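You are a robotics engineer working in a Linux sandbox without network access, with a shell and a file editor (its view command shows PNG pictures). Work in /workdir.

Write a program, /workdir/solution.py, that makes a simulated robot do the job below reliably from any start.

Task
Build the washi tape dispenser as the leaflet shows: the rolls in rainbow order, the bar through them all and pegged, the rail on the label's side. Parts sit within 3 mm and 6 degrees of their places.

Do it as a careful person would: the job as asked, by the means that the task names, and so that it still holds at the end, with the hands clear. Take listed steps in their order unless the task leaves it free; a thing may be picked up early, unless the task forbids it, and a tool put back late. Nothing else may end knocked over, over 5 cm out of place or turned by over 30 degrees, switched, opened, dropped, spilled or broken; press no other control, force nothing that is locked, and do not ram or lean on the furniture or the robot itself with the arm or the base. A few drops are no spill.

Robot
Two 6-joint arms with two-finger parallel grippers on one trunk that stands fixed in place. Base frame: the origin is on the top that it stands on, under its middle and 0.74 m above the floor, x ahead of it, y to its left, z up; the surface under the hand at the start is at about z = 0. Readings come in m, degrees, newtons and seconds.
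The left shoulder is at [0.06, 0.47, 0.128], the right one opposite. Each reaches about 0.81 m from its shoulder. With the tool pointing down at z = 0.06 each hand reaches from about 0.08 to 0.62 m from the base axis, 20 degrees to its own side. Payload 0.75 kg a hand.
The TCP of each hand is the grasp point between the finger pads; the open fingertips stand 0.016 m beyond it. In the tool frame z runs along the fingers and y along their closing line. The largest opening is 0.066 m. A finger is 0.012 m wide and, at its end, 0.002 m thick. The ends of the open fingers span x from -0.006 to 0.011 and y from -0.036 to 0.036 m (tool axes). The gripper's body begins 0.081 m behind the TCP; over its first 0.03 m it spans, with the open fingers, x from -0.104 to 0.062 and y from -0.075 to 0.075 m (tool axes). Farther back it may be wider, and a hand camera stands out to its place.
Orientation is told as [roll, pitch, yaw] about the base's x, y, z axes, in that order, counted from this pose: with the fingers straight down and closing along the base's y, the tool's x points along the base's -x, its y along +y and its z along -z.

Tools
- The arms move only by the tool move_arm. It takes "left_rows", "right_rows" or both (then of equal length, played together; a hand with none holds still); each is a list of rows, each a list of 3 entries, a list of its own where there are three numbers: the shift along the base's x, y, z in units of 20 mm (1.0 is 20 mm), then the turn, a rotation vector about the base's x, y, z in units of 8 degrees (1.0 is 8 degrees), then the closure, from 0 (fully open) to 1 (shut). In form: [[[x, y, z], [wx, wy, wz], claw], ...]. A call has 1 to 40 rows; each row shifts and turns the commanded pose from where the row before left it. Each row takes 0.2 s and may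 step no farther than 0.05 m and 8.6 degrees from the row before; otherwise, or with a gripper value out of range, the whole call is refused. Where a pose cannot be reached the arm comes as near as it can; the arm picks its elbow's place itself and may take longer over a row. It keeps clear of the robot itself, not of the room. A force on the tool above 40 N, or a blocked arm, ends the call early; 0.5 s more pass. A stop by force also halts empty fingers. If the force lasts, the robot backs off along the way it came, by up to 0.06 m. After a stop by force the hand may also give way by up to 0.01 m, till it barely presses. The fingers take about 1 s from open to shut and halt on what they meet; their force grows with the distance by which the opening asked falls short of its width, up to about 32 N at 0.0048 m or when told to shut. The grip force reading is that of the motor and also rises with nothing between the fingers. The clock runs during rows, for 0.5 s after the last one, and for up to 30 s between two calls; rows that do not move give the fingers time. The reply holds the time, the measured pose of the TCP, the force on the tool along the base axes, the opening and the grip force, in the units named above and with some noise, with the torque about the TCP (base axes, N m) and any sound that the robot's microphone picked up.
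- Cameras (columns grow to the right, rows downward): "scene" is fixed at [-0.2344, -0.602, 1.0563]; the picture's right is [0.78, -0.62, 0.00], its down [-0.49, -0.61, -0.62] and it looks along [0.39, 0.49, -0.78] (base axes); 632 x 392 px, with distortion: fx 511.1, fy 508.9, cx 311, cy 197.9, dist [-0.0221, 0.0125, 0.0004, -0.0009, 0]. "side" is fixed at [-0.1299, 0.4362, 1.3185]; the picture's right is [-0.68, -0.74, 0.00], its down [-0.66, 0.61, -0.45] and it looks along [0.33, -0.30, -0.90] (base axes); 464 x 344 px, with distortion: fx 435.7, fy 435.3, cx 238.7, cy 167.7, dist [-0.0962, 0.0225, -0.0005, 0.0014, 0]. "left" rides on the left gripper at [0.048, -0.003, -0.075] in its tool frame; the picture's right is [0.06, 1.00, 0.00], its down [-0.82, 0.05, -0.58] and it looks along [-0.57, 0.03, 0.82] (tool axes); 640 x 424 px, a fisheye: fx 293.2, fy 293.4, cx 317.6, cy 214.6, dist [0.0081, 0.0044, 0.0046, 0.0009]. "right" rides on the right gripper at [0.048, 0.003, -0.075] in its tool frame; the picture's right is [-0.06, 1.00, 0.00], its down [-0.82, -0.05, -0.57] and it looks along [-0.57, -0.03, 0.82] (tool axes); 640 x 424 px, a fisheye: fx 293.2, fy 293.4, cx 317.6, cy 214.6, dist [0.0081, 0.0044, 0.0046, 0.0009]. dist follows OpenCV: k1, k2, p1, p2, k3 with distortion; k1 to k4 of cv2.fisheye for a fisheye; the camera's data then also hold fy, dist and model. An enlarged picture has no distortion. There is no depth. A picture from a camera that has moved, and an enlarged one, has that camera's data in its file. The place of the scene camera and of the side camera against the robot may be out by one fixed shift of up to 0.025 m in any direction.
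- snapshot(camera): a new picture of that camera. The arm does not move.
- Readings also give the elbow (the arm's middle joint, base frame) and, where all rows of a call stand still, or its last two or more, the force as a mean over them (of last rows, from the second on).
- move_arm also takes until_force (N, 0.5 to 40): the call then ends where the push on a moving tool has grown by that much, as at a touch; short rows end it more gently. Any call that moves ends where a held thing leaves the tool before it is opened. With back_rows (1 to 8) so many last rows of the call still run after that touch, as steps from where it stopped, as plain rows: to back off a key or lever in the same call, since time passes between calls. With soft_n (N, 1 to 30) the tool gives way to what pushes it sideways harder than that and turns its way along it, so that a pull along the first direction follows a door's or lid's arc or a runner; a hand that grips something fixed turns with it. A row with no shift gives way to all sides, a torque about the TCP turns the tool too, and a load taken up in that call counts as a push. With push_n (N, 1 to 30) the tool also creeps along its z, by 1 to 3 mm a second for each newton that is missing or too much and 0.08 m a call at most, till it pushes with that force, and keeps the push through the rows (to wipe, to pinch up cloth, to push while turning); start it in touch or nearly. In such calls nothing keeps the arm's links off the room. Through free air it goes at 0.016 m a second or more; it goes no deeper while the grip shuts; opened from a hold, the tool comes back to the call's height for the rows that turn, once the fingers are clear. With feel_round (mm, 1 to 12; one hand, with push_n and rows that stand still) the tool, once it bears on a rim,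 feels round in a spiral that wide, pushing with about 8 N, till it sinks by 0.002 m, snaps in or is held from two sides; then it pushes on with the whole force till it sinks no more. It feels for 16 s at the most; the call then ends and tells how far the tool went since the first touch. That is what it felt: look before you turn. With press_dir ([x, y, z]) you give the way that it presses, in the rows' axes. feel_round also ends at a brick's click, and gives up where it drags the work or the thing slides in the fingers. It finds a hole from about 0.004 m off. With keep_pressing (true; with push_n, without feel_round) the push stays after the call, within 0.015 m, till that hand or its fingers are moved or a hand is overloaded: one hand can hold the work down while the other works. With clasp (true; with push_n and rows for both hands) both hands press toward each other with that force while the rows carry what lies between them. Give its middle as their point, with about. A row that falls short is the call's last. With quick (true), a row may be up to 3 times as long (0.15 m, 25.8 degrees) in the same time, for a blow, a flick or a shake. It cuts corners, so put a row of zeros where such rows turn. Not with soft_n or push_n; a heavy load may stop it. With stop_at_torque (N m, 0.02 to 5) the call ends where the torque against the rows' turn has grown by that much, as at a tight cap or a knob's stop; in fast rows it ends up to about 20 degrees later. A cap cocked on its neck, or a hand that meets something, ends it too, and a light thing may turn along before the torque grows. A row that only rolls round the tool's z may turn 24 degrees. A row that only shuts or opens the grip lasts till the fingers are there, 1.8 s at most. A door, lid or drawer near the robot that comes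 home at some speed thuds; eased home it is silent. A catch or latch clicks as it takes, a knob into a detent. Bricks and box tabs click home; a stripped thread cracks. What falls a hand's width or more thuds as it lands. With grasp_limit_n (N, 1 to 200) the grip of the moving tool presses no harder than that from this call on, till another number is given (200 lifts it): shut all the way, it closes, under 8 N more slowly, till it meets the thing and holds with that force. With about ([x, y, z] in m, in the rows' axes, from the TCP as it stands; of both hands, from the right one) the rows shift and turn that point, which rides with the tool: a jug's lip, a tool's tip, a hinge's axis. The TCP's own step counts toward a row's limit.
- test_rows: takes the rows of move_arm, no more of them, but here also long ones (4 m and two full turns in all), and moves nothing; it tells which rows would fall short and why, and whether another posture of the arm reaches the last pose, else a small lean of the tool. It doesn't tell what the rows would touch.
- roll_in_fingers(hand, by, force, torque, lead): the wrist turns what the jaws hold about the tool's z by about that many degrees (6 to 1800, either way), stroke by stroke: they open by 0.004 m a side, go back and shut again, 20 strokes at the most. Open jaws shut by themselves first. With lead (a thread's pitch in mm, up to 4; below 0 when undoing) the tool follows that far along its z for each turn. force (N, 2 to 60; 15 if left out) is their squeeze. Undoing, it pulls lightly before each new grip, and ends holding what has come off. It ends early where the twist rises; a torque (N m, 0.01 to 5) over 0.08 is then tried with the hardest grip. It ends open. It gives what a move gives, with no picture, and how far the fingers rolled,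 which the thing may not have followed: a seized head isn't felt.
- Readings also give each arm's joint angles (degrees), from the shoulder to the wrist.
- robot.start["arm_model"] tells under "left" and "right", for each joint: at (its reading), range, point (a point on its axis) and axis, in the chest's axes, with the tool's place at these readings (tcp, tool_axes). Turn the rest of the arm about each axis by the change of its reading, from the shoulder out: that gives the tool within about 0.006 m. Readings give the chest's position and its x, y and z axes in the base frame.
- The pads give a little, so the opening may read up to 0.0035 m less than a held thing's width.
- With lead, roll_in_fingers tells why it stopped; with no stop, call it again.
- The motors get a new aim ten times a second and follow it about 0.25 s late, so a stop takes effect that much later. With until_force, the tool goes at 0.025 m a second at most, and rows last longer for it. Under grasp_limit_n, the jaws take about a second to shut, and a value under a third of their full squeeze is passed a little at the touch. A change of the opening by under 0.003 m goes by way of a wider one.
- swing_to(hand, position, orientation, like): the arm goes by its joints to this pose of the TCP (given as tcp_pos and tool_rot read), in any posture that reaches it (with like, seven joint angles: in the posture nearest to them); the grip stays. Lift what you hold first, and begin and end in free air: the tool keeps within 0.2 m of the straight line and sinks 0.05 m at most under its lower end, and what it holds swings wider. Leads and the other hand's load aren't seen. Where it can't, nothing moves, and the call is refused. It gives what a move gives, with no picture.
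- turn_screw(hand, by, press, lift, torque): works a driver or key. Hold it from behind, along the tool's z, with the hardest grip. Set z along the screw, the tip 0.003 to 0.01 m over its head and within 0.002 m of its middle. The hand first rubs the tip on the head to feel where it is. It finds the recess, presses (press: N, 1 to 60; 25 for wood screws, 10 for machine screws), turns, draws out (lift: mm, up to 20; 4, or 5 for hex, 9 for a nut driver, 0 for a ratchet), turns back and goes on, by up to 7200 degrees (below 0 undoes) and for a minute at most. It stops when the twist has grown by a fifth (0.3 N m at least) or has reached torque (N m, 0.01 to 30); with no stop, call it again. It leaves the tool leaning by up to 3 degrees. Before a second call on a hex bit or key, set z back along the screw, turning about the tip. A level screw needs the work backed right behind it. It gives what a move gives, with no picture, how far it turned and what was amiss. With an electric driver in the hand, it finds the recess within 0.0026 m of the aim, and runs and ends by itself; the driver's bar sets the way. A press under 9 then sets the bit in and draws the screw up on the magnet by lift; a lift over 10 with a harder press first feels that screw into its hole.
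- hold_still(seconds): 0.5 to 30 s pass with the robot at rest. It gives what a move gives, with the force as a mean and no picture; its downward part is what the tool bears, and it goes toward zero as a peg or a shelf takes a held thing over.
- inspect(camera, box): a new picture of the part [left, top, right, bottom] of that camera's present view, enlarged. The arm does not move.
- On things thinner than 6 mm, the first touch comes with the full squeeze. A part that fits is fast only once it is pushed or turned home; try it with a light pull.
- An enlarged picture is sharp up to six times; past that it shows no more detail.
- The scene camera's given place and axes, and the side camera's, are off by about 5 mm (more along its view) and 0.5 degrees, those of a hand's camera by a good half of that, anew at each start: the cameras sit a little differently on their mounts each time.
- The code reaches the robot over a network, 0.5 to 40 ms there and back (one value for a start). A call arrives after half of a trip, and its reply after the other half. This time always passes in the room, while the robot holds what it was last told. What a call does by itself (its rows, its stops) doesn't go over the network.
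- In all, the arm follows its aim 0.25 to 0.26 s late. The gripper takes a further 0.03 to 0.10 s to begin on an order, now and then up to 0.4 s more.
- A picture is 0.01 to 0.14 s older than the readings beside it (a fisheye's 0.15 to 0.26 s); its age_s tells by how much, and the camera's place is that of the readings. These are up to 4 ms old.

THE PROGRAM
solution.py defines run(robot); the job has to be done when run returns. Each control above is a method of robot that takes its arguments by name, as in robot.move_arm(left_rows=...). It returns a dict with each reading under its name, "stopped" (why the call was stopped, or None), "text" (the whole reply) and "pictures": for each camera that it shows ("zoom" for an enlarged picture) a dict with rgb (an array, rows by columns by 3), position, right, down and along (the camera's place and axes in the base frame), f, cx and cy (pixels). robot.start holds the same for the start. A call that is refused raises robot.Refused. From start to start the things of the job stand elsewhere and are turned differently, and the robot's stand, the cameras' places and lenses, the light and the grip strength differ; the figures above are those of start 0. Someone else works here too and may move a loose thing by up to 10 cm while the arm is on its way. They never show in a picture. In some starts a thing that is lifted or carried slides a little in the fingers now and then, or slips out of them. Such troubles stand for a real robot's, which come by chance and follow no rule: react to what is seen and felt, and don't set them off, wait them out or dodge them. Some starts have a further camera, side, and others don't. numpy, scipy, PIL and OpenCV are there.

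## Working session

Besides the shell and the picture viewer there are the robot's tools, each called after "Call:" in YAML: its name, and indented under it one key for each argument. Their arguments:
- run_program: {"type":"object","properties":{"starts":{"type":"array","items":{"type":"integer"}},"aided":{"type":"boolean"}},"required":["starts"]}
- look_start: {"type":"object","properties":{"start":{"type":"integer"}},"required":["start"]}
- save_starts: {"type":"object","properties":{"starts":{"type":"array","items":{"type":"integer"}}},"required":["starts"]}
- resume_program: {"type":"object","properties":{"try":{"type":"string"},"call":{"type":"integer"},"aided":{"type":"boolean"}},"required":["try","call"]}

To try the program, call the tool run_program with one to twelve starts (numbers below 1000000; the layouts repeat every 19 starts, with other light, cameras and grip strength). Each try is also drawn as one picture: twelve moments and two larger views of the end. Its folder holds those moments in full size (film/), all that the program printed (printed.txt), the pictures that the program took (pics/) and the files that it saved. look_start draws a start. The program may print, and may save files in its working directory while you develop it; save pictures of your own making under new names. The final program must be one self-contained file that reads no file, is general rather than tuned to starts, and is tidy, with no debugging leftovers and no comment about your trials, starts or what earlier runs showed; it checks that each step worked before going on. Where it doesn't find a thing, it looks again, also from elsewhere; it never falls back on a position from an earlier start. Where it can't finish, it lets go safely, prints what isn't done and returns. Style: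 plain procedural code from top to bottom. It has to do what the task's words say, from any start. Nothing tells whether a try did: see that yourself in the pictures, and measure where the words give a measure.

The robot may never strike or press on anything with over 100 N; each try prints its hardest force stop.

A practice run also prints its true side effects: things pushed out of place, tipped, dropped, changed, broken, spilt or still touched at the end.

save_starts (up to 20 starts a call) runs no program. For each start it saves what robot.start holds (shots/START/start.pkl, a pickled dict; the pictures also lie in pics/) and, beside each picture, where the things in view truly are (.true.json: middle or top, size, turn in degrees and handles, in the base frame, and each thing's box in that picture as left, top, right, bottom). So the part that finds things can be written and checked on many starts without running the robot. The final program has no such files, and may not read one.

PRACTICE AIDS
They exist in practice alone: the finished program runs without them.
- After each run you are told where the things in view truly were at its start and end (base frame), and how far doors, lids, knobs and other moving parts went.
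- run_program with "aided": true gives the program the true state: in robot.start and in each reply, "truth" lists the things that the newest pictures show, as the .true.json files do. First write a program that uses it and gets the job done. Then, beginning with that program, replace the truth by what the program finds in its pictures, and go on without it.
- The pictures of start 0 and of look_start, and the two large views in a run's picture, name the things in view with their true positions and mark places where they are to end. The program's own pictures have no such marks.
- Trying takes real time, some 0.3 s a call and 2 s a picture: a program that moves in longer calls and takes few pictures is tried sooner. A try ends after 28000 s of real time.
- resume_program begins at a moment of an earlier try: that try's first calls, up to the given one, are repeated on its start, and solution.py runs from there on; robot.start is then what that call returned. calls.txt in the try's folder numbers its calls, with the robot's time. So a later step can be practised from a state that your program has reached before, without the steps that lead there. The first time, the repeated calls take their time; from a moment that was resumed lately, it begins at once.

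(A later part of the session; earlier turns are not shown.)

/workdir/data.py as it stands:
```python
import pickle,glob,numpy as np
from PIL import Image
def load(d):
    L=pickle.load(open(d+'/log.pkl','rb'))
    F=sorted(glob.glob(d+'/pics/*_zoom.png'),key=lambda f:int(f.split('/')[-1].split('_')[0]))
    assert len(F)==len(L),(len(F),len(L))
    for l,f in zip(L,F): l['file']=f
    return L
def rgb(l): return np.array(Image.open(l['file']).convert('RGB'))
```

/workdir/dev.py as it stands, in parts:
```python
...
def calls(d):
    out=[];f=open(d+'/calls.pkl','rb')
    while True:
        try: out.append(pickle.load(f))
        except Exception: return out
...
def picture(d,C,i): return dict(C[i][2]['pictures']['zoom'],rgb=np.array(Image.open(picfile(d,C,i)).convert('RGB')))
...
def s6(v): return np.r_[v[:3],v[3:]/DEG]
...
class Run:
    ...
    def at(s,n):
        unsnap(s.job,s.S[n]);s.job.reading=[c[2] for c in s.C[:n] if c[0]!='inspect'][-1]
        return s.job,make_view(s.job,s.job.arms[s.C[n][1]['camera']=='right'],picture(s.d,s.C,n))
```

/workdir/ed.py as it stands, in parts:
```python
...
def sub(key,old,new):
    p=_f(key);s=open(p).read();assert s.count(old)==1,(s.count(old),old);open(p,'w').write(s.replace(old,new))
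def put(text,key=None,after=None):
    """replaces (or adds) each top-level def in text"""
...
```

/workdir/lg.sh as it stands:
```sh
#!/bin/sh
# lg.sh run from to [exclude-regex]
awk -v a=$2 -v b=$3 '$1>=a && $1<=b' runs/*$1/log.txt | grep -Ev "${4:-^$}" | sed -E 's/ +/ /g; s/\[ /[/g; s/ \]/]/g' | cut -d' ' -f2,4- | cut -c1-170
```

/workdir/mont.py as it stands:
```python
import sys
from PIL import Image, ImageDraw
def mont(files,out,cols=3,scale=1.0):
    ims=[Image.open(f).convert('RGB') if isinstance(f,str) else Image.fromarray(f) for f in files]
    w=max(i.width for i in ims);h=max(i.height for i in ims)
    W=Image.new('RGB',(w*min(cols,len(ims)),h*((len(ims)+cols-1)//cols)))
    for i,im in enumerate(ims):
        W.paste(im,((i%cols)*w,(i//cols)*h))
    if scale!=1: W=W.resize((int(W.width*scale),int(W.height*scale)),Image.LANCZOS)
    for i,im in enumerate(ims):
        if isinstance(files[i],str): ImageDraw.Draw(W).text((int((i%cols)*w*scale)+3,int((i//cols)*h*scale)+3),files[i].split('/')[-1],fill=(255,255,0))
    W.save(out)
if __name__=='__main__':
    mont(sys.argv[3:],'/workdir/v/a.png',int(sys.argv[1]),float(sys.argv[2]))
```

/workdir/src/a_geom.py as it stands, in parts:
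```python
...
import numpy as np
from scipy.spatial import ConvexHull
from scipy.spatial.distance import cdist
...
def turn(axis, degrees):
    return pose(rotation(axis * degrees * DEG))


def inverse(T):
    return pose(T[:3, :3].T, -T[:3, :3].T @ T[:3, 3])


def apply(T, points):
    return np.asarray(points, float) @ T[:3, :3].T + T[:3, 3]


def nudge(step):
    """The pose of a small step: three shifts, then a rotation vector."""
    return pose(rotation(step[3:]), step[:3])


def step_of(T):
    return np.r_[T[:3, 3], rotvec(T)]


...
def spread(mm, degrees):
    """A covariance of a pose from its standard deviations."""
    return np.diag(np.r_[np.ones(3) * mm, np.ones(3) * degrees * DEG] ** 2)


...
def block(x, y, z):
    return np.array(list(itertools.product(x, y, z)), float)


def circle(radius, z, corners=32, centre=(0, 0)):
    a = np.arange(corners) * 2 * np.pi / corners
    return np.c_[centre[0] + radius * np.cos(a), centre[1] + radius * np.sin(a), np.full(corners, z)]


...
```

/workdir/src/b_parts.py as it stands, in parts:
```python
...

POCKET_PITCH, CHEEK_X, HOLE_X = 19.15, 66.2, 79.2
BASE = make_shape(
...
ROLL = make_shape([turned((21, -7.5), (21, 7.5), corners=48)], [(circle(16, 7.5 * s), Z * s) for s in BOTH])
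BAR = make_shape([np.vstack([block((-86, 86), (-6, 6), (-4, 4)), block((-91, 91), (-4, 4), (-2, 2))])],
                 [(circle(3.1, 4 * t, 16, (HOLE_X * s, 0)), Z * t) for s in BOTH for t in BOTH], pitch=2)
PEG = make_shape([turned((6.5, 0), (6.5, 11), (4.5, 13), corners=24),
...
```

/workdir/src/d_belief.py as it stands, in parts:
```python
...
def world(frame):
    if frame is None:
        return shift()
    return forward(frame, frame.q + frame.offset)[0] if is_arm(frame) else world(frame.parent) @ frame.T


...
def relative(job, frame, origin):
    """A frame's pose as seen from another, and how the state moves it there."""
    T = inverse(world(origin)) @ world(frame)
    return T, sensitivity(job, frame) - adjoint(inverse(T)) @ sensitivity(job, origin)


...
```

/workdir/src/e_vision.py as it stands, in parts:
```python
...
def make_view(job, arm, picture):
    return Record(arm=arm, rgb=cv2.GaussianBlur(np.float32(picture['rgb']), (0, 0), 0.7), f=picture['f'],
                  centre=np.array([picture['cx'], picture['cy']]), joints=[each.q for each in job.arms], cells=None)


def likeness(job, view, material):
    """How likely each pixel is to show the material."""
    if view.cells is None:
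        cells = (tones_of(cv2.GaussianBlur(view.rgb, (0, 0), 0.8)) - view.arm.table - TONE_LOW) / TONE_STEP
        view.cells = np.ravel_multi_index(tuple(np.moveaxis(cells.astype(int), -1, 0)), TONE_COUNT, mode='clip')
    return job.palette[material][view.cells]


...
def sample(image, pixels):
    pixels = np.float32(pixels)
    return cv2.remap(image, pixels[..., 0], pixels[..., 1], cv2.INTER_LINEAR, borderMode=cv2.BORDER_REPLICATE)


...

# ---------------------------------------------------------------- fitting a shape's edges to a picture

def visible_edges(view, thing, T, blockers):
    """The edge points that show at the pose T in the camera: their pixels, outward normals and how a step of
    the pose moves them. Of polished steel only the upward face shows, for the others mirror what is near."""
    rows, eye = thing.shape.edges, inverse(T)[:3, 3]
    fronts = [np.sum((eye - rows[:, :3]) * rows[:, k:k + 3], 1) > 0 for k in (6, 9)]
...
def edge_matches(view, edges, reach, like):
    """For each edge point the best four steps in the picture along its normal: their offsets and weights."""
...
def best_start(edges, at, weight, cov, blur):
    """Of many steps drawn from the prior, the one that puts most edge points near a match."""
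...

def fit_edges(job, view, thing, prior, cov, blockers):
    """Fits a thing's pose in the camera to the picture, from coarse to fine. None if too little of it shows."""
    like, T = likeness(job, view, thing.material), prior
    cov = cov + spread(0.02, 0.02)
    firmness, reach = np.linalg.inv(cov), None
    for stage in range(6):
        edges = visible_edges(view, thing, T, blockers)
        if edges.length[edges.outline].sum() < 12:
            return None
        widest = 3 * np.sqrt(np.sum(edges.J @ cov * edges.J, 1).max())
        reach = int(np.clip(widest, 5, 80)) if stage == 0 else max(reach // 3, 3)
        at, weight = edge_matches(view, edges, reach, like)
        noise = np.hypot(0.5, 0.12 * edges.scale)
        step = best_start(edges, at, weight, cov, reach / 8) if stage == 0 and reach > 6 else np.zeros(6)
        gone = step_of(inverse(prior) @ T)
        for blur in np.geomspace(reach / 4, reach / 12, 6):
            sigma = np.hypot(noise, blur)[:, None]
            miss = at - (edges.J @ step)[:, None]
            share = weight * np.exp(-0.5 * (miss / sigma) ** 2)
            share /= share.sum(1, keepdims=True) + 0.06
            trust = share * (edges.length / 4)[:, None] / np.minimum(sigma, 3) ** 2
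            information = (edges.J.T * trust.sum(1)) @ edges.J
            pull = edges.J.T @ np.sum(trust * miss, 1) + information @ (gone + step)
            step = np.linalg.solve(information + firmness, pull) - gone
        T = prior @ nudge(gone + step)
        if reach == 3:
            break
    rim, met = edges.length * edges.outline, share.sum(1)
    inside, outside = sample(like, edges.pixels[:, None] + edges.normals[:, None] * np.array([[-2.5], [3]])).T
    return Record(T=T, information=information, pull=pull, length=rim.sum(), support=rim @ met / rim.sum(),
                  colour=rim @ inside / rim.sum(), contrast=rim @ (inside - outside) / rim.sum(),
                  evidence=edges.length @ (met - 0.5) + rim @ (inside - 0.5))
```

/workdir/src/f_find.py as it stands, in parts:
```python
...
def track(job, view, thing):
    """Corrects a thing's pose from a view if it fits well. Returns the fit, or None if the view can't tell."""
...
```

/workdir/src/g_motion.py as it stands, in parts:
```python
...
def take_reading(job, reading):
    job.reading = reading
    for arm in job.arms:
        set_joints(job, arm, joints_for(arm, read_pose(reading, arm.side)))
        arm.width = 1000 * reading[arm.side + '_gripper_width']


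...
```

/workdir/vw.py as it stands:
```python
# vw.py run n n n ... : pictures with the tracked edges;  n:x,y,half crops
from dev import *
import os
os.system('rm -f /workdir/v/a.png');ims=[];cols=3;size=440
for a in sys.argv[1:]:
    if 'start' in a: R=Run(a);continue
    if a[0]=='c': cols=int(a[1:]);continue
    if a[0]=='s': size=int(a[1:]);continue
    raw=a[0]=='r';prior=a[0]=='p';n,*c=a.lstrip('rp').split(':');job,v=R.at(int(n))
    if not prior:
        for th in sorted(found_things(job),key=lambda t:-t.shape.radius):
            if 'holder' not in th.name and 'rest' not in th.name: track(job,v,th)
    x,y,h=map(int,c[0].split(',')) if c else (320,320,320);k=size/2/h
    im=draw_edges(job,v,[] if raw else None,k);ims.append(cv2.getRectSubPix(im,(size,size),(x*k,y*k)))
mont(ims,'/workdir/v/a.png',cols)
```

View /workdir/v/a.png

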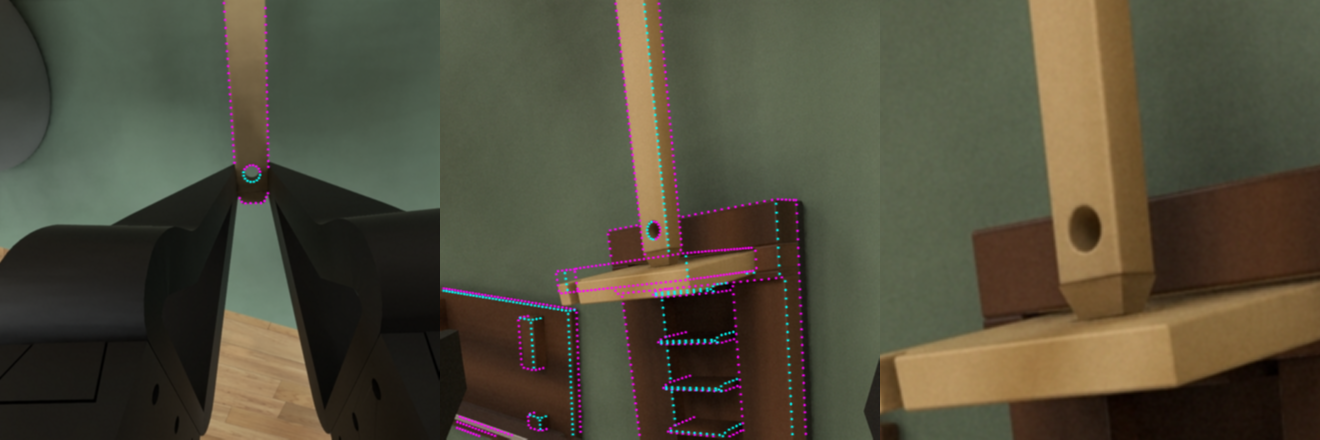

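```bash
cd /workdir && cat > t_bar.py <<'EOF'
from dev import *
for d,a,b in (('015_start31',190,280),('015_start28',200,346)):
    R=Run(d);print(d)
    for n in R.S:
        if not a<=n<=b: continue
        r=R.C[n][2];tr={t['name']:t for t in r.get('truth') or []}
        if 'spindle bar' in tr and 'dispenser base' in tr:
            B=tr['dispenser base'];t=tr['spindle bar']
            if n==194: print(t,B)
            job,v=R.at(n);base,bar=job.things['base'],job.things['bar']
            track(job,v,base);track(job,v,bar)
            T=relative(job,bar,base)[0]
            yaw=[x for k,x in B.items() if 'turn' in k or 'yaw' in k][0];y2=[x for k,x in t.items() if 'turn' in k or 'yaw' in k][0]
            p=apply(turn(Z,-yaw),1000*(np.array(t['centre'])-np.r_[B['centre'][:2],0]))
            print(n,'true',p,'dyaw %.1f'%((y2-yaw+90)%180-90),np.array(t['size'])*1000,'| est',s6(step_of(T)))
EOF
OMP_NUM_THREADS=1 python3 t_bar.py
```

```text
015_start31
193 true [-166.36    2.53   42.  ] dyaw 1.0 [182.  12.   8.] | est [-166.57    1.65   39.37    0.01   -0.2     0.38]
{'name': 'spindle bar', 'centre': [0.071, -0.135, 0.042], 'size': [0.182, 0.012, 0.008], 'yaw': -161.0, 'tilt': 2, 'foot_top_z': [0.036, 0.048]} {'name': 'dispenser base', 'centre': [0.23, -0.086, 0.015], 'size': [0.17, 0.08, 0.03], 'yaw': 18.0, 'tilt': 0, 'foot_top_z': [0.0, 0.03]}
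194 true [-166.36    2.53   42.  ] dyaw 1.0 [182.  12.   8.] | est [-166.35    0.44   37.96   -0.25    0.27   -0.11]
197 true [-159.08    2.27   43.  ] dyaw 1.0 [182.  12.   8.] | est [-158.63    0.85   39.01    0.53   -0.23    0.21]
198 true [-159.08    2.27   43.  ] dyaw 1.0 [182.  12.   8.] | est [-159.44    0.19   38.      0.4    -0.13    0.01]
201 true [-165.41    2.22   43.  ] dyaw 1.0 [182.  12.   8.] | est [-165.26    0.36   39.26    0.07   -0.23   -0.25]
202 true [-165.41    2.22   43.  ] dyaw 1.0 [182.  12.   8.] | est [-164.74    0.01   38.25   -0.05    0.03   -0.4 ]
205 true [-165.41    2.22   43.  ] dyaw 1.0 [182.  12.   8.] | est [-165.82    0.48   38.73    0.11   -0.28   -0.22]
206 true [-165.41    2.22   43.  ] dyaw 1.0 [182.  12.   8.] | est [-165.62    0.1    38.12    0.     -0.08   -0.33]
209 true [-159.08    2.27   43.  ] dyaw 2.0 [182.  12.   8.] | est [-158.82    0.57   37.85    0.52    0.27    0.58]
210 true [-159.08    2.27   43.  ] dyaw 2.0 [182.  12.   8.] | est [-159.53   -0.02   37.63    0.45   -0.04    0.49]
213 true [-165.41    2.22   44.  ] dyaw 1.0 [182.  12.   8.] | est [-166.1     0.07   39.82    0.32   -0.36    0.  ]
214 true [-165.41    2.22   44.  ] dyaw 1.0 [182.  12.   8.] | est [-165.49   -0.24   39.22    0.25   -0.13   -0.1 ]
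217 true [-158.78    3.22   45.  ] dyaw 1.0 [182.  12.   8.] | est [-158.62    0.89   39.23    0.33    0.12   -0.13]
218 true [-158.78    3.22   45.  ] dyaw 1.0 [182.  12.   8.] | est [-159.3     0.32   39.24    0.32   -0.27   -0.19]
221 true [-164.77    0.96   40.  ] dyaw 1.0 [182.  12.   8.] | est [-165.06   -1.77   35.58   -0.63   -0.1     0.13]
222 true [-164.77    0.96   40.  ] dyaw 1.0 [182.  12.   8.] | est [-164.56   -1.89   34.98   -0.62   -0.05    0.13]
226 true [-166.36    2.53   41.  ] dyaw 1.0 [182.  12.   8.] | est [-166.54    0.42   36.39    0.19   -0.07    0.11]
227 true [-166.36    2.53   41.  ] dyaw 1.0 [182.  12.   8.] | est [-166.44    0.13   36.14    0.15   -0.04   -0.01]
230 true [-158.78    3.22   41.  ] dyaw 2.0 [182.  12.   8.] | est [-159.15    0.84   36.42   -0.12    0.16    0.61]
231 true [-158.78    3.22   41.  ] dyaw 2.0 [182.  12.   8.] | est [-159.68    0.76   35.83   -0.13    0.13    0.59]
234 true [-165.1     3.17   44.  ] dyaw 1.0 [182.  12.   8.] | est [-165.36    0.85   39.02   -0.24   -0.27    0.24]
235 true [-165.1     3.17   44.  ] dyaw 1.0 [182.  12.   8.] | est [-164.99    0.4    38.71   -0.28   -0.15    0.19]
241 true [-166.36    2.53   43.  ] dyaw 1.0 [182.  12.   8.] | est [-166.28   -0.18   38.53   -0.25    0.14    0.22]
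242 true [-166.36    2.53   43.  ] dyaw 1.0 [182.  12.   8.] | est [-166.01   -0.15   37.79   -0.33    0.35    0.16]
245 true [-158.78    3.22   42.  ] dyaw 1.0 [182.  12.   8.] | est [-158.62    0.33   36.94   -0.01    0.12    0.33]
246 true [-158.78    3.22   42.  ] dyaw 1.0 [182.  12.   8.] | est [-159.33   -0.12   37.19    0.03   -0.46    0.26]
249 true [-165.1     3.17   47.  ] dyaw 1.0 [182.  12.   8.] | est [-165.57    0.33   41.73    0.05   -0.02   -0.08]
250 true [-165.1     3.17   47.  ] dyaw 1.0 [182.  12.   8.] | est [-165.14   -0.14   41.56   -0.02    0.01   -0.2 ]
253 true [-165.1     3.17   45.  ] dyaw 1.0 [182.  12.   8.] | est [-165.67    0.38   39.79   -0.17   -0.07    0.08]
254 true [-165.1     3.17   45.  ] dyaw 1.0 [182.  12.   8.] | est [-165.37    0.41   39.32   -0.2     0.01    0.07]
258 true [-159.08    2.27   45.  ] dyaw 1.0 [182.  12.   8.] | est [-158.72   -0.14   39.76    0.43    0.13   -0.  ]
259 true [-159.08    2.27   45.  ] dyaw 1.0 [182.  12.   8.] | est [-159.28   -0.66   39.62    0.38   -0.09   -0.08]
262 true [-166.05    3.48   41.  ] dyaw 1.0 [182.  12.   8.] | est [-166.18    0.79   35.84    0.24   -0.15    0.13]
263 true [-166.05    3.48   41.  ] dyaw 1.0 [182.  12.   8.] | est [-166.04    0.69   35.43    0.19   -0.14    0.02]
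268 true [-164.79    4.13   37.  ] dyaw 1.0 [182.  12.   8.] | est [-165.24    1.52   34.43    0.24    0.6     0.31]
269 true [-164.79    4.13   37.  ] dyaw 1.0 [182.  12.   8.] | est [-164.82    1.64   31.81    0.17    2.32    0.53]
275 true [-159.08    2.27   40.  ] dyaw 1.0 [182.  12.   8.] | est [-159.24   -0.05   34.69   -0.27   -0.09    0.65]
276 true [-159.08    2.27   40.  ] dyaw 1.0 [182.  12.   8.] | est [-159.81   -0.47   34.2    -0.25   -0.26    0.65]
015_start28
200 true [165.93   1.81  38.  ] dyaw 1.0 [182.  12.   8.] | est [167.82   1.04  36.92  -0.18  -0.25  -0.87]
205 true [164.28   0.29  39.  ] dyaw 2.0 [182.  12.   8.] | est [165.62  -0.49  38.37   0.01   0.13   0.11]
206 true [164.28   0.29  39.  ] dyaw 2.0 [182.  12.   8.] | est [166.38  -0.05  37.5   -0.21  -0.09  -0.13]
209 true [157.96   0.56  40.  ] dyaw 1.0 [182.  12.   8.] | est [159.74   0.57  37.72   0.06  -0.14  -0.12]
210 true [157.96   0.56  40.  ] dyaw 1.0 [182.  12.   8.] | est [160.52   1.02  37.34   0.05  -0.18  -0.56]
213 true [163.05   0.98  40.  ] dyaw 2.0 [182.  12.   8.] | est [165.74   0.25  38.36   0.4    0.03   0.22]
214 true [163.05   0.98  40.  ] dyaw 2.0 [182.  12.   8.] | est [166.09   0.89  37.65   0.43  -0.2    0.04]
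217 true [157.96   0.56  40.  ] dyaw 1.0 [182.  12.   8.] | est [160.18   1.59  37.54   0.18  -0.05  -0.46]
218 true [157.96   0.56  40.  ] dyaw 1.0 [182.  12.   8.] | est [160.61   1.92  37.11   0.22  -0.03  -0.67]
221 true [162.08   0.7   43.  ] dyaw 2.0 [182.  12.   8.] | est [164.6    1.43  41.23   0.23   0.14  -0.14]
222 true [162.08   0.7   43.  ] dyaw 2.0 [182.  12.   8.] | est [164.87   1.64  40.61   0.18   0.08  -0.17]
226 true [164.56  -0.67  42.  ] dyaw 2.0 [182.  12.   8.] | est [166.59   0.81  39.79   0.28  -0.39   0.08]
227 true [164.56  -0.67  42.  ] dyaw 2.0 [182.  12.   8.] | est [167.     1.33  39.34   0.27  -0.53  -0.02]
231 true [158.52  -1.36  41.  ] dyaw 2.0 [182.  12.   8.] | est [159.19   0.08  38.24  -0.01   0.03  -0.01]
232 true [158.52  -1.36  41.  ] dyaw 2.0 [182.  12.   8.] | est [160.14   0.48  38.16   0.12   0.12  -0.36]
235 true [164.83  -1.63  38.  ] dyaw 1.0 [182.  12.   8.] | est [166.14  -0.99  35.33  -0.31  -0.02  -0.21]
236 true [164.83  -1.63  38.  ] dyaw 1.0 [182.  12.   8.] | est [166.87  -0.73  35.31  -0.29   0.1   -0.22]
239 true [163.6   -0.94  39.  ] dyaw 1.0 [182.  12.   8.] | est [165.23  -0.5   36.58  -0.13   0.07  -0.15]
240 true [163.6   -0.94  39.  ] dyaw 1.0 [182.  12.   8.] | est [165.44  -0.12  36.39  -0.08   0.13  -0.25]
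243 true [158.93   0.84  39.  ] dyaw 2.0 [182.  12.   8.] | est [160.42   1.9   36.77   0.66  -0.39   0.12]
244 true [158.93   0.84  39.  ] dyaw 2.0 [182.  12.   8.] | est [161.     1.98  36.82   0.65  -0.04  -0.05]
247 true [163.05   0.98  41.  ] dyaw 2.0 [182.  12.   8.] | est [164.97   1.55  38.72   0.49   0.08  -0.01]
248 true [163.05   0.98  41.  ] dyaw 2.0 [182.  12.   8.] | est [165.34   1.82  38.37   0.53   0.09  -0.  ]
252 true [164.56  -0.67  41.  ] dyaw 2.0 [182.  12.   8.] | est [166.16  -0.2   38.49   0.22  -0.09   0.27]
253 true [164.56  -0.67  41.  ] dyaw 2.0 [182.  12.   8.] | est [166.47   0.06  38.29   0.2   -0.06   0.17]
256 true [159.48  -1.08  40.  ] dyaw 1.0 [182.  12.   8.] | est [161.01   0.34  37.23   0.04  -0.05  -0.53]
257 true [159.48  -1.08  40.  ] dyaw 1.0 [182.  12.   8.] | est [161.21   0.56  37.09   0.     0.04  -0.59]
260 true [163.6   -0.94  44.  ] dyaw 2.0 [182.  12.   8.] | est [165.41   0.31  41.49  -0.01   0.22  -0.07]
261 true [163.6   -0.94  44.  ] dyaw 2.0 [182.  12.   8.] | est [165.82   0.49  41.05  -0.05   0.3   -0.03]
264 true [164.56  -0.67  43.  ] dyaw 2.0 [182.  12.   8.] | est [166.69   0.03  41.02  -0.07  -0.06   0.04]
265 true [164.56  -0.67  43.  ] dyaw 2.0 [182.  12.   8.] | est [166.86   0.22  40.66  -0.11  -0.01  -0.06]
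269 true [158.52  -1.36  43.  ] dyaw 1.0 [182.  12.   8.] | est [160.4   -0.16  39.64  -0.23  -0.07  -0.28]
270 true [158.52  -1.36  43.  ] dyaw 1.0 [182.  12.   8.] | est [160.8    0.05  39.81  -0.12   0.37  -0.54]
273 true [162.91  -2.18  38.  ] dyaw 2.0 [182.  12.   8.] | est [165.22  -1.23  35.28  -0.04  -0.05   0.09]
274 true [162.91  -2.18  38.  ] dyaw 2.0 [182.  12.   8.] | est [165.33  -0.96  35.07  -0.04  -0.1   -0.01]
279 true [164.56  -0.67  38.  ] dyaw 2.0 [182.  12.   8.] | est [166.16  -0.1   36.     0.13   0.09  -0.12]
280 true [164.56  -0.67  38.  ] dyaw 2.0 [182.  12.   8.] | est [166.63   0.05  35.88   0.12   0.16  -0.19]
283 true [159.2   -0.12  38.  ] dyaw 2.0 [182.  12.   8.] | est [161.08   1.25  34.91   0.13  -0.27  -0.12]
284 true [159.2   -0.12  38.  ] dyaw 2.0 [182.  12.   8.] | est [161.49   1.32  35.04   0.09   0.17  -0.3 ]
289 true [ 236.59 -197.44  209.  ] dyaw -75.0 [182.  12.   8.] | est [ 234.95 -199.43  206.38   14.18   -6.87  104.8 ]
293 true [177.75  -3.13  60.  ] dyaw 1.0 [182.  12.   8.] | est [178.15  -5.03  60.48  -0.63  -0.44   0.24]
294 true [177.75  -3.13  60.  ] dyaw 1.0 [182.  12.   8.] | est [178.56  -4.25  59.99  -0.88  -0.41  -0.07]
298 true [167.44   0.16  37.  ] dyaw 1.0 [182.  12.   8.] | est [168.02  -0.9   37.19  -0.07  -0.34   0.1 ]
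299 true [167.44   0.16  37.  ] dyaw 1.0 [182.  12.   8.] | est [168.98  -0.01  36.25  -0.35  -0.48  -0.15]
304 true [164.28   0.29  38.  ] dyaw 2.0 [182.  12.   8.] | est [165.08   0.19  37.37   0.09   0.23   0.4 ]
305 true [164.28   0.29  38.  ] dyaw 2.0 [182.  12.   8.] | est [165.83   0.53  36.52  -0.05   0.12   0.22]
310 true [150.68   0.56  38.  ] dyaw 1.0 [182.  12.   8.] | est [152.74   1.1   37.22   0.3   -0.39  -0.45]
311 true [150.68   0.56  38.  ] dyaw 1.0 [182.  12.   8.] | est [152.85   1.4   36.42   0.04  -0.35  -0.27]
314 true [103.16  -0.59  40.  ] dyaw 1.0 [182.  12.   8.] | est [105.07   0.37  37.67   0.36  -0.38  -0.01]
315 true [103.16  -0.59  40.  ] dyaw 1.0 [182.  12.   8.] | est [103.87   1.03  37.17   0.23   0.09   0.12]
319 true [104.4   -1.27  40.  ] dyaw 1.0 [182.  12.   8.] | est [104.23   0.34  38.02   0.2   -0.02  -0.07]
320 true [104.4   -1.27  40.  ] dyaw 1.0 [182.  12.   8.] | est [104.18   0.74  37.66   0.04   0.26   0.15]
323 true [91.76 -0.74 42.  ] dyaw 2.0 [182.  12.   8.] | est [92.46  0.88 39.23  0.52 -0.2   0.38]
324 true [91.76 -0.74 42.  ] dyaw 2.0 [182.  12.   8.] | est [92.1   1.19 38.72  0.32  0.02  0.54]
327 true [35.99 -2.16 40.  ] dyaw 1.0 [182.  12.   8.] | est [37.06 -2.14 37.47  0.19 -0.25  0.66]
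328 true [35.99 -2.16 40.  ] dyaw 1.0 [182.  12.   8.] | est [36.46  0.52 36.93  0.12 -0.21  0.36]
332 true [33.52 -0.79 40.  ] dyaw 1.0 [182.  12.   8.] | est [33.44 -0.53 38.05  0.09 -0.2   0.19]
333 true [33.52 -0.79 40.  ] dyaw 1.0 [182.  12.   8.] | est [33.64  0.61 38.34 -0.09 -0.1  -0.15]
338 true [19.64  0.43 39.  ] dyaw 1.0 [182.  12.   8.] | est [19.76  0.23 37.15 -0.3  -0.12  0.13]
339 true [19.64  0.43 39.  ] dyaw 1.0 [182.  12.   8.] | est [19.67  1.39 36.71 -0.38 -0.24 -0.18]
345 true [ 0.  0. 38.] dyaw 0.0 [182.  12.   8.] | est [ 0.27 -0.13 37.79  0.28 -0.13  0.13]
346 true [ 0.  0. 38.] dyaw 0.0 [182.  12.   8.] | est [ 2.23  2.68 34.61  0.9   0.16  0.32]
```

```bash
cd /workdir
export OMP_NUM_THREADS=1; (python3 calib.py bar 260 015_start31 015_start28 015_start35 015_start36 015_start23 & python3 calib.py rail 260 015_start31 015_start28 015_start35 015_start36 015_start23; wait); grep -n "SETBACK" runs/015_start3[56]/log.txt runs/015_start23/log.txt | cut -c1-170; ./lg.sh 015_start28 346 370
```

```text
4 views; bias px 0.16 [] x61.7+0.00(0%); x71+0.00(0%); x80+0.00(93%); y2-0.19(94%); z-10+0.00(0%); z-6+0.00(0%); z10+0.16(94%)
6 views; bias px 0.54 [-0.19 -0.02] x86-0.45(94%); x91-0.00(94%); y4-0.27(94%); y6-0.17(86%); z2+0.21(93%); z4-0.13(85%)
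runs/015_start35/log.txt:142: 166   225     SETBACK the base is not where it was
runs/015_start36/log.txt:135: 173   206   SETBACK the move was stopped: stopped in row 11 (right hand): the held thing left the tool; the commanded pose is now the measur
runs/015_start36/log.txt:196: 233   300   SETBACK the right arm has no free way
runs/015_start36/log.txt:296: 347   391    SETBACK the bar does not go in
runs/015_start23/log.txt:66:  85   112  SETBACK the first cheek does not sit right
runs/015_start23/log.txt:151: 175   216  SETBACK the second cheek does not sit right
runs/015_start23/log.txt:160: 183   231   SETBACK the second cheek is not where it was
runs/015_start23/log.txt:319: 383   452     SETBACK the base is not where it was
runs/015_start23/log.txt:355: 420   512     SETBACK the base is not where it was
runs/015_start23/log.txt:392: 458   572     SETBACK the base is not where it was
346 see base r345:s0.85 c0.85 L312 d1.4/0.5 l346:s0.77 c0.76 L338 d0.2/0.1
346 see bar r345:s0.94 c0.93 L134 d0.4/0.3 l346:s0.89 c0.89 L143 d1.4/0.2
346 watch -> [0.6 0.1 -1.3 0.1 -0.1 0.1] 
346 mount -> DONE bar [0.6 0.1 -1.3 0.1 -0.1 0.1] 
346 mount first peg
349 see first peg r349:s0.00 c0.00 L79 d0.1/0.0
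349 SETBACK the first peg is not where it was
351 mount first peg
351 search first peg
357 see roll holder r354:- r357:s0.69 c0.59 L158 d7.1/0.6
357 see parts holder r354:- r357:s0.92 c0.86 L207 d4.4/0.8
357 see base r354:s0.77 c0.73 L679 d1.0/0.4 r357:s0.72 c0.67 L565 d2.3/0.3
357 see bar rest r354:s0.86 c0.89 L151 d0.9/0.1 r357:s0.65 c0.84 L234 d0.9/0.1
357 see rail r354:s0.93 c0.99 L127 d0.2/0.1 r357:s0.92 c0.99 L196 d1.4/1.3
357 see red roll r354:- r357:-
357 see orange roll r354:- r357:-
357 see yellow roll r354:- r357:s0.93 c0.91 L142 d2.6/0.4
357 see green roll r354:- r357:-
357 see blue roll r354:- r357:s0.94 c0.94 L92 d2.0/0.3
357 see violet roll r354:- r357:-
357 see second peg r354:- r357:-
357 find -> first peg [243.1 -298.2 6.1] z[0.4 0.9 0.] 
360 see first peg r360:s0.81 c0.83 L80 d2.1/1.6
360 grip_values -> [inf 2.2 8.2 inf inf 13.3] 
360 SETBACK no hand can get at the first peg
361 mount first peg
361 grip_values -> [inf 2.2 8.2 inf inf 13.3] 
361 SETBACK no hand can get at the first peg
```

```bash
cd /workdir && export OMP_NUM_THREADS=1; ./lg.sh 015_start36 150 192 'settle' | cut -c1-130 | head -50; python3 vw.py 015_start28 360 r360:320,320,130 c3 s440
```

```text
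150 slide -> [0.1 0.3 3.7 -0.2 -0. 0.1] 
152 slide -> [0.9 -0.4 -3. 0.7 0.1 0.4] 
155 see base l154:s0.73 c0.77 L613 d0.6/0.1 r155:s0.75 c0.64 L589 d0.2/0.1
155 see second cheek l154:s0.93 c0.93 L145 d1.2/0.3 r155:s0.85 c0.82 L139 d0.3/0.5
155 watch -> [0. -0.4 -1.1 0. 0.2 0.2] 
155 mount -> DONE second cheek [0. -0.4 -1.1 0. 0.2 0.2] [4s]
155 mount bar
158 see bar r158:s0.93 c0.94 L361 d1.0/0.5
158 grip_values -> [5. 0.4 4.4 9. 13. 8.4] 
158 first_grip -> 
159 take_hold right bar pad[83. 0. 0.] z[-0.3 0. -1.] y[0. 1. 0.] q[64.4 27. 100.4 -4.5 70.5 -10.]
162 see bar r162:s0.93 c0.94 L159 d1.9/0.3
162 see base r162:s0.80 c0.80 L623 d0.9/0.5
162 see bar rest r162:s0.83 c0.78 L239 d1.1/0.2
162 see rail r162:s0.92 c0.97 L128 d0.9/1.3
163 slide -> [-2.1 -0.1 -1.3 -0.3 0.7 0.6] 
165 see bar r165:s0.92 c0.93 L136 d0.6/0.2
166 slide -> [-0.7 -0. -0.6 0.1 0.2 0.5] 
169 take_hold -> width 11.5 
170 slide -> [1.5 0.7 -1.7 -0.4 0.3 -0.3] 
172 see bar r172:s0.92 c0.87 L121 d2.2/1.7
172 check_hold -> w11.5 off[-0.1 0.1 0.3 0.9 -1.4 -0.] 
172 fit_in right pad[82.9 -0.1 0.3] z[-0.3 0. -1.] y[0. 1. 0.] q[90.9 17.7 109.7 -23.6 52. -103.]
173 SETBACK the move was stopped: stopped in row 11 (right hand): the held thing left the tool; the commanded pose is now the meas
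175 mount bar
175 search bar
181 see roll holder l178:s0.85 c0.82 L144 d5.3/0.4 r181:-
181 see parts holder l178:- r181:-
181 see base l178:s0.82 c0.76 L651 d1.6/0.4 r181:s0.76 c0.77 L916 d1.3/0.4
181 see bar rest l178:s0.82 c0.76 L542 d1.5/0.3 r181:s0.84 c0.79 L583 d0.3/0.3
181 see rail l178:s0.94 c0.99 L296 d0.3/0.2 r181:s0.94 c0.99 L316 d0.6/0.1
181 see red roll l178:- r181:-
181 see orange roll l178:- r181:-
181 see yellow roll l178:s0.93 c0.97 L123 d1.0/0.2 r181:s0.94 c0.94 L55 d1.7/0.2
181 see green roll l178:- r181:-
181 see blue roll l178:- r181:-
181 see violet roll l178:- r181:-
181 see first peg l178:s0.76 c0.78 L75 d1.1/1.3 r181:s0.90 c0.84 L18 d2.3/0.3
181 see second peg l178:- r181:-
181 find -> bar [238.5 -165.8 6.3] z[1. -0.2 -0.] 
184 see bar r184:s0.88 c0.93 L285 d7.8/1.5
184 grip_values -> [3.9 0.4 4.4 7.9 11.9 8.4] 
184 first_grip -> 
185 take_hold right bar pad[0. 2. 0.] z[-0. -1. 0.] y[-0. 0. -1.] q[60.4 24.1 104.6 -1.4 56. -25.]
188 see bar r188:s0.87 c0.92 L238 d6.9/0.6
188 see base r188:s0.76 c0.81 L540 d6.8/1.0
188 see first cheek r188:s0.87 c0.85 L148 d0.6/1.1
188 see bar rest r188:s0.67 c0.61 L138 d3.1/0.7
188 see rail r188:-
189 slide -> [-0.9 -0.6 0.4 -0.1 0.4 0.5] 
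```

View /workdir/v/a.png

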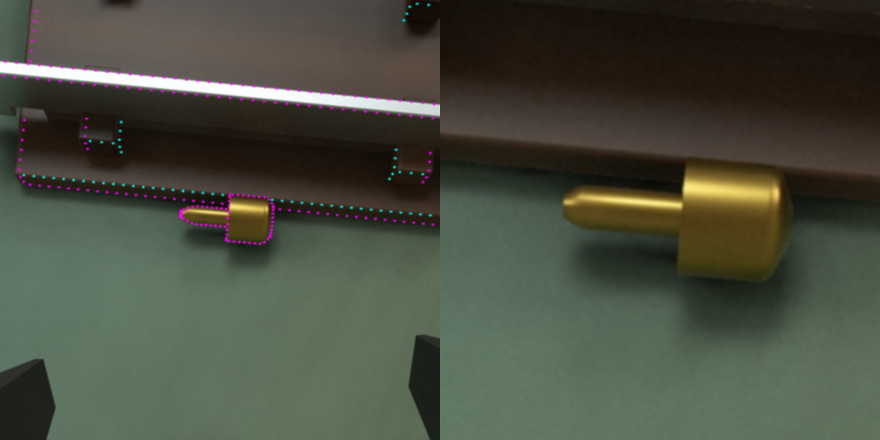

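```bash
cd /workdir && cat > t_mv.py <<'EOF'
from dev import *
for d in sorted(glob.glob('/workdir/runs/01[345]*')):
    C=calls(d);first={}
    out=[]
    for n,(nm,kw,r) in enumerate(C):
        for t in r.get('truth') or []:
            L=first.setdefault(t['name'],[]);p=np.array(t['centre'])*1000
            if p[2]<36 and all(np.linalg.norm(p-q)>12 for q in L):
                L.append(p)
                if n>30 or len(L)>{'lock peg':2,'end cheek':2,'dotted tape roll':6}.get(t['name'],1): out.append(f"{n}:{t['name']}{p} y{t['yaw']} t{t['tilt']}")
    print(d[-11:],*out)
EOF
OMP_NUM_THREADS=1 python3 t_mv.py | cut -c1-400; python3 vw.py 015_start36 184 188 c3 s440
```

```text
013_start19
013_start23
013_start27
013_start28
013_start31
013_start34
013_start35
013_start36
014_start23 202:dotted tape roll[ 359. -211.   33.] y104.0 t90
014_start28
014_start31
014_start36
015_start23
015_start28 347:lock peg[ 285. -274.    7.] y9.0 t90 348:lock peg[ 238. -300.    6.] y-25.0 t90
015_start31 44:dispenser base[229. -86.  15.] y18.0 t0
015_start35
015_start36 173:spindle bar[ 225. -165.   21.] y80.0 t86
```

View /workdir/v/a.png

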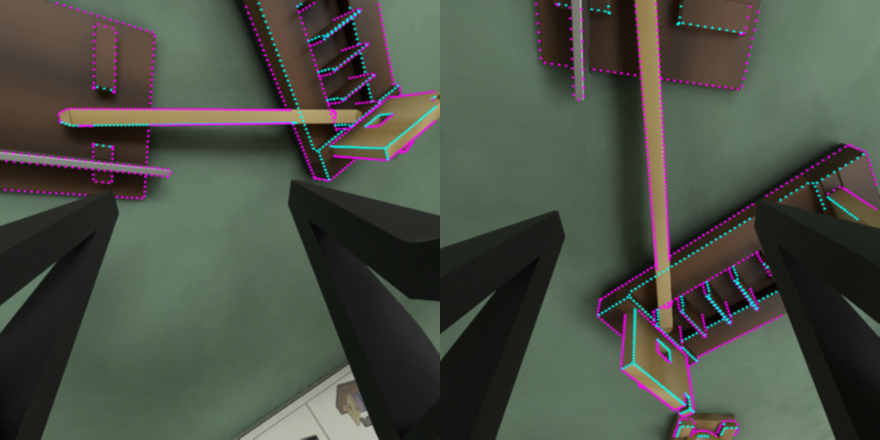

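```bash
cd /workdir && cat > /tmp/e.py <<'EOF'
from ed import *
put('''
def fit_edges(job, view, thing, prior, cov, blockers):
    """Fits a thing's pose in the camera to the picture, from coarse to fine. None if too little of it shows.
    Blur and rounded edges swell or shrink an outline, so that is fitted too, lest it be taken for distance."""
    like, T = likeness(job, view, thing.material), prior
    cov = cov + spread(0.02, 0.02)
    firmness, reach = block_diag(np.linalg.inv(cov), SWELL ** -2), None
    for stage in range(6):
        edges = visible_edges(view, thing, T, blockers)
        if edges.length[edges.outline].sum() < 12:
            return None
        widest = 3 * np.sqrt(np.sum(edges.J @ cov * edges.J, 1).max())
        reach = int(np.clip(widest, 5, 80)) if stage == 0 else max(reach // 3, 3)
        at, weight = edge_matches(view, edges, reach, like)
        noise, J = np.hypot(0.5, 0.12 * edges.scale), np.c_[edges.J, edges.outline * edges.scale]
        gone, step = np.r_[step_of(inverse(prior) @ T), 0], np.zeros(7)
        if stage == 0 and reach > 6:
            step[:6] = best_start(edges, at, weight, cov, reach / 8)
        for blur in np.geomspace(reach / 4, reach / 12, 6):
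            sigma = np.hypot(noise, blur)[:, None]
            miss = at - (J @ step)[:, None]
            share = weight * np.exp(-0.5 * (miss / sigma) ** 2)
            share /= share.sum(1, keepdims=True) + 0.06
            trust = share * (edges.length / 4)[:, None] / np.minimum(sigma, 3) ** 2
            information = (J.T * trust.sum(1)) @ J
            pull = J.T @ np.sum(trust * miss, 1) + information @ (gone + step)
            step = np.linalg.solve(information + firmness, pull) - gone
        T = prior @ nudge((gone + step)[:6])
        if reach == 3:
            break
    rim, met = edges.length * edges.outline, share.sum(1)
    inside, outside = sample(like, edges.pixels[:, None] + edges.normals[:, None] * np.array([[-2.5], [3]])).T
    free = np.c_[np.eye(6), -information[:6, 6] / (information[6, 6] + 1)]
    return Record(T=T, information=free @ information[:, :6], pull=free @ pull, length=rim.sum(),
                  support=rim @ met / rim.sum(), colour=rim @ inside / rim.sum(),
                  contrast=rim @ (inside - outside) / rim.sum(), evidence=edges.length @ (met - 0.5) + rim @ (inside - 0.5))
''')
sub('a_','from scipy.spatial import ConvexHull','from scipy.linalg import block_diag\nfrom scipy.spatial import ConvexHull')
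sub('e_',"to a picture\n\ndef","to a picture\n\nSWELL = 0.2\n\n\ndef")
sub('b_','block((-86, 86), (-6, 6), (-4, 4)), block((-91, 91), (-4, 4), (-2, 2))','block((-85.6, 85.6), (-5.9, 5.9), (-3.9, 3.9)), block((-91, 91), (-3.8, 3.8), (-2.1, 2.1))')
sub('b_','circle(3.1, 4 * t','circle(3.1, 3.9 * t')
sub('b_','19.15, 66.2, 79.2','19.15, 66.2, 79.1')
EOF
PYTHONPATH=. python3 /tmp/e.py
cat > t_bar.py <<'EOF'
from dev import *
for d,a,b in (('015_start31',182,240),('015_start28',188,240),('015_start28',289,340),('015_start35',140,170)):
    R=Run(d);print(d);ns=[n for n in R.S if a<=n<=b];job,_=R.at(ns[0]);base,bar=job.things['base'],job.things['bar'];o=[]
    for n in ns:
        if bar.parent is None: job,_=R.at(n)
        take_reading(job,[c[2] for c in R.C[:n] if c[0]!='inspect'][-1])
        v=make_view(job,job.arms[R.C[n][1]['camera']=='right'],picture(R.d,R.C,n))
        track(job,v,base);track(job,v,bar)
        tr={t['name']:t for t in R.C[n][2].get('truth') or []}
        if 'spindle bar' in tr and 'dispenser base' in tr and n-1 in ns:
            B=tr['dispenser base'];t=tr['spindle bar']
            o.append('%d%s'%(n,np.round(world(bar)[:3,3]-world(base)[:3,3]-1000*(np.array(t['centre'])-np.r_[B['centre'][:2],0]),1)))
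    print(*o)
EOF
OMP_NUM_THREADS=1 python3 t_bar.py
```

```text
015_start31
188[0.4 0.9 0.5] 194[ 0.2  0.2 -0. ] 198[ 0.1  0.3 -0.7] 202[ 0.8  0.7 -0.1] 206[-0.1  0.5 -0.1] 210[ 0.   0.4 -0.7] 214[0.1 0.4 0.1] 218[ 0.1 -0.2 -1.1] 222[ 0.5  0.  -0.2] 227[0.1 0.4 0.1] 231[-0.3 -0.  -0.5] 235[ 0.4  0.1 -0.5]
015_start28
195[-1.   0.5  1. ] 200[-0.6 -0.4  1. ] 206[-0.6 -0.4  0.9] 210[-0.1 -0.5  0.1] 214[-0.7 -1.2  0.2] 218[ 0.7 -1.  -0.2] 222[ 0.5 -1.3  0. ] 227[ 1.5 -1.2 -0.2] 232[ 1.  -0.8 -0.1] 236[ 0.7 -0.8 -0.4] 240[ 0.7 -0.5 -0.3]
015_start28
294[0.2 0.1 1.5] 299[-0.1  0.1  1.6] 305[0.  0.5 1.3] 311[0.2 0.1 1.2] 315[-0.7  0.5  0.6] 320[-0.6  1.6  1.6] 324[-1.3  1.4  0.8] 328[-0.  -0.1 -0.4] 333[ 0.3  0.5 -0.2] 339[-0.3  0.4 -1. ]
015_start35
148[-1.3  2.5  2.6] 154[-0.6  1.7  2.8] 161[-1.   2.7  2.4] 166[-0.3  4.   2.3]
```

```bash
cd /workdir && for r in runs/015_*; do echo $r $(awk '$1>30' $r/log.txt | grep choose_twin | awk '{print $1":"$(NF-3)"="$NF}'); done; ./lg.sh 015_start23 176 215 'roll|holder|rest|rail|bar|peg' | cut -c1-150 | head -30;  ./lg.sh 015_start35 160 170 | cut -c1-150
```

```text
runs/015_start23 39:first=56 132:second=37 191:second=0 197:second=1
runs/015_start28 39:first=63 107:second=58
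runs/015_start31 55:first=49 120:second=53
runs/015_start35 39:first=51 85:second=67
runs/015_start36 39:first=76 94:second=73
177 mount second cheek
177 grip_values -> [1.9 0. 4. 5.9 9.9 8.] 
177 first_grip -> 
177 take_hold right second cheek pad[0. 0. 18.] z[0. -0. -1.] y[-1. -0. 0.] q[54.6 11.8 111. -8.2 63.4 128.8]
180 see second cheek r180:s0.73 c0.89 L138 d5.7/1.3
180 see base r180:s0.76 c0.76 L738 d4.6/0.5
181 slide -> [-1.8 -0.6 -0.6 -0.5 0.1 -0.2] 
183 see second cheek r183:s0.34 c0.77 L136 d2.8/1.1
183 SETBACK the second cheek is not where it was
184 slide -> [2. -0.5 -0.1 0.4 0.1 -0.3] 
185 mount second cheek
185 search second cheek
191 see base r188:s0.70 c0.68 L884 d6.0/1.2 r191:s0.69 c0.69 L996 d3.3/0.5
191 choose_twin -> second cheek lead 0 
191 find -> second cheek [254.3 -226.4 34.8] z[0. -0.1 -1.] 
197 see second cheek r194:s0.57 c0.77 L127 d4.1/3.1 r197:s0.16 c0.44 L145 d2.9/0.4
197 choose_twin -> second cheek lead 1 
197 grip_values -> [2.1 0. 4. 6.1 10.1 8.] 
197 first_grip -> 
197 take_hold right second cheek pad[0. -4.7 -17.4] z[0. 0.3 1.] y[1. 0. 0.] q[61.6 20.5 102.4 -16.3 73.7 136.3]
200 see second cheek r200:s0.75 c0.85 L137 d5.3/2.8
200 see base r200:s0.73 c0.79 L713 d7.6/1.7
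201 slide -> [-2. 1.2 0.1 -0. -0.3 0.1] 
203 see second cheek r203:s0.73 c0.83 L132 d1.8/0.6
204 slide -> [-0.6 -0.1 1.2 -0.2 -0.1 -0.2] 
205 settle -> [0.8 0.6 0.7 -0. -0.1 -0.4] 
206 take_hold -> width 6.9 
207 slide -> [-0.4 0.4 -0.7 0. 0.1 -0.6] 
209 see second cheek r209:s0.90 c0.81 L142 d5.1/7.8
209 check_hold -> w6.9 off[-2.5 -0. -1.6 0.6 -7.8 0.] 
161 see base r160:- l161:s0.73 c0.86 L451 d0.2/0.1
161 see bar r160:s0.93 c0.86 L131 d0.4/0.3 l161:s0.91 c0.92 L166 d1.4/0.4
161 watch -> [-166.8 -0.7 -0.3 -0. 0.1 -0.4] 
162 settle -> [-0.7 -0.1 0.1 0.2 0.2 -0.1] 
163 slide -> [-5.6 -2.4 -0.9 -0.4 0.2 0.5] 
166 see base r165:- l166:s0.51 c0.64 L494 d1.2/0.3
166 SETBACK the base is not where it was
167 slide -> [2.8 1. 0.5 0.2 -0.2 0.5] 
```

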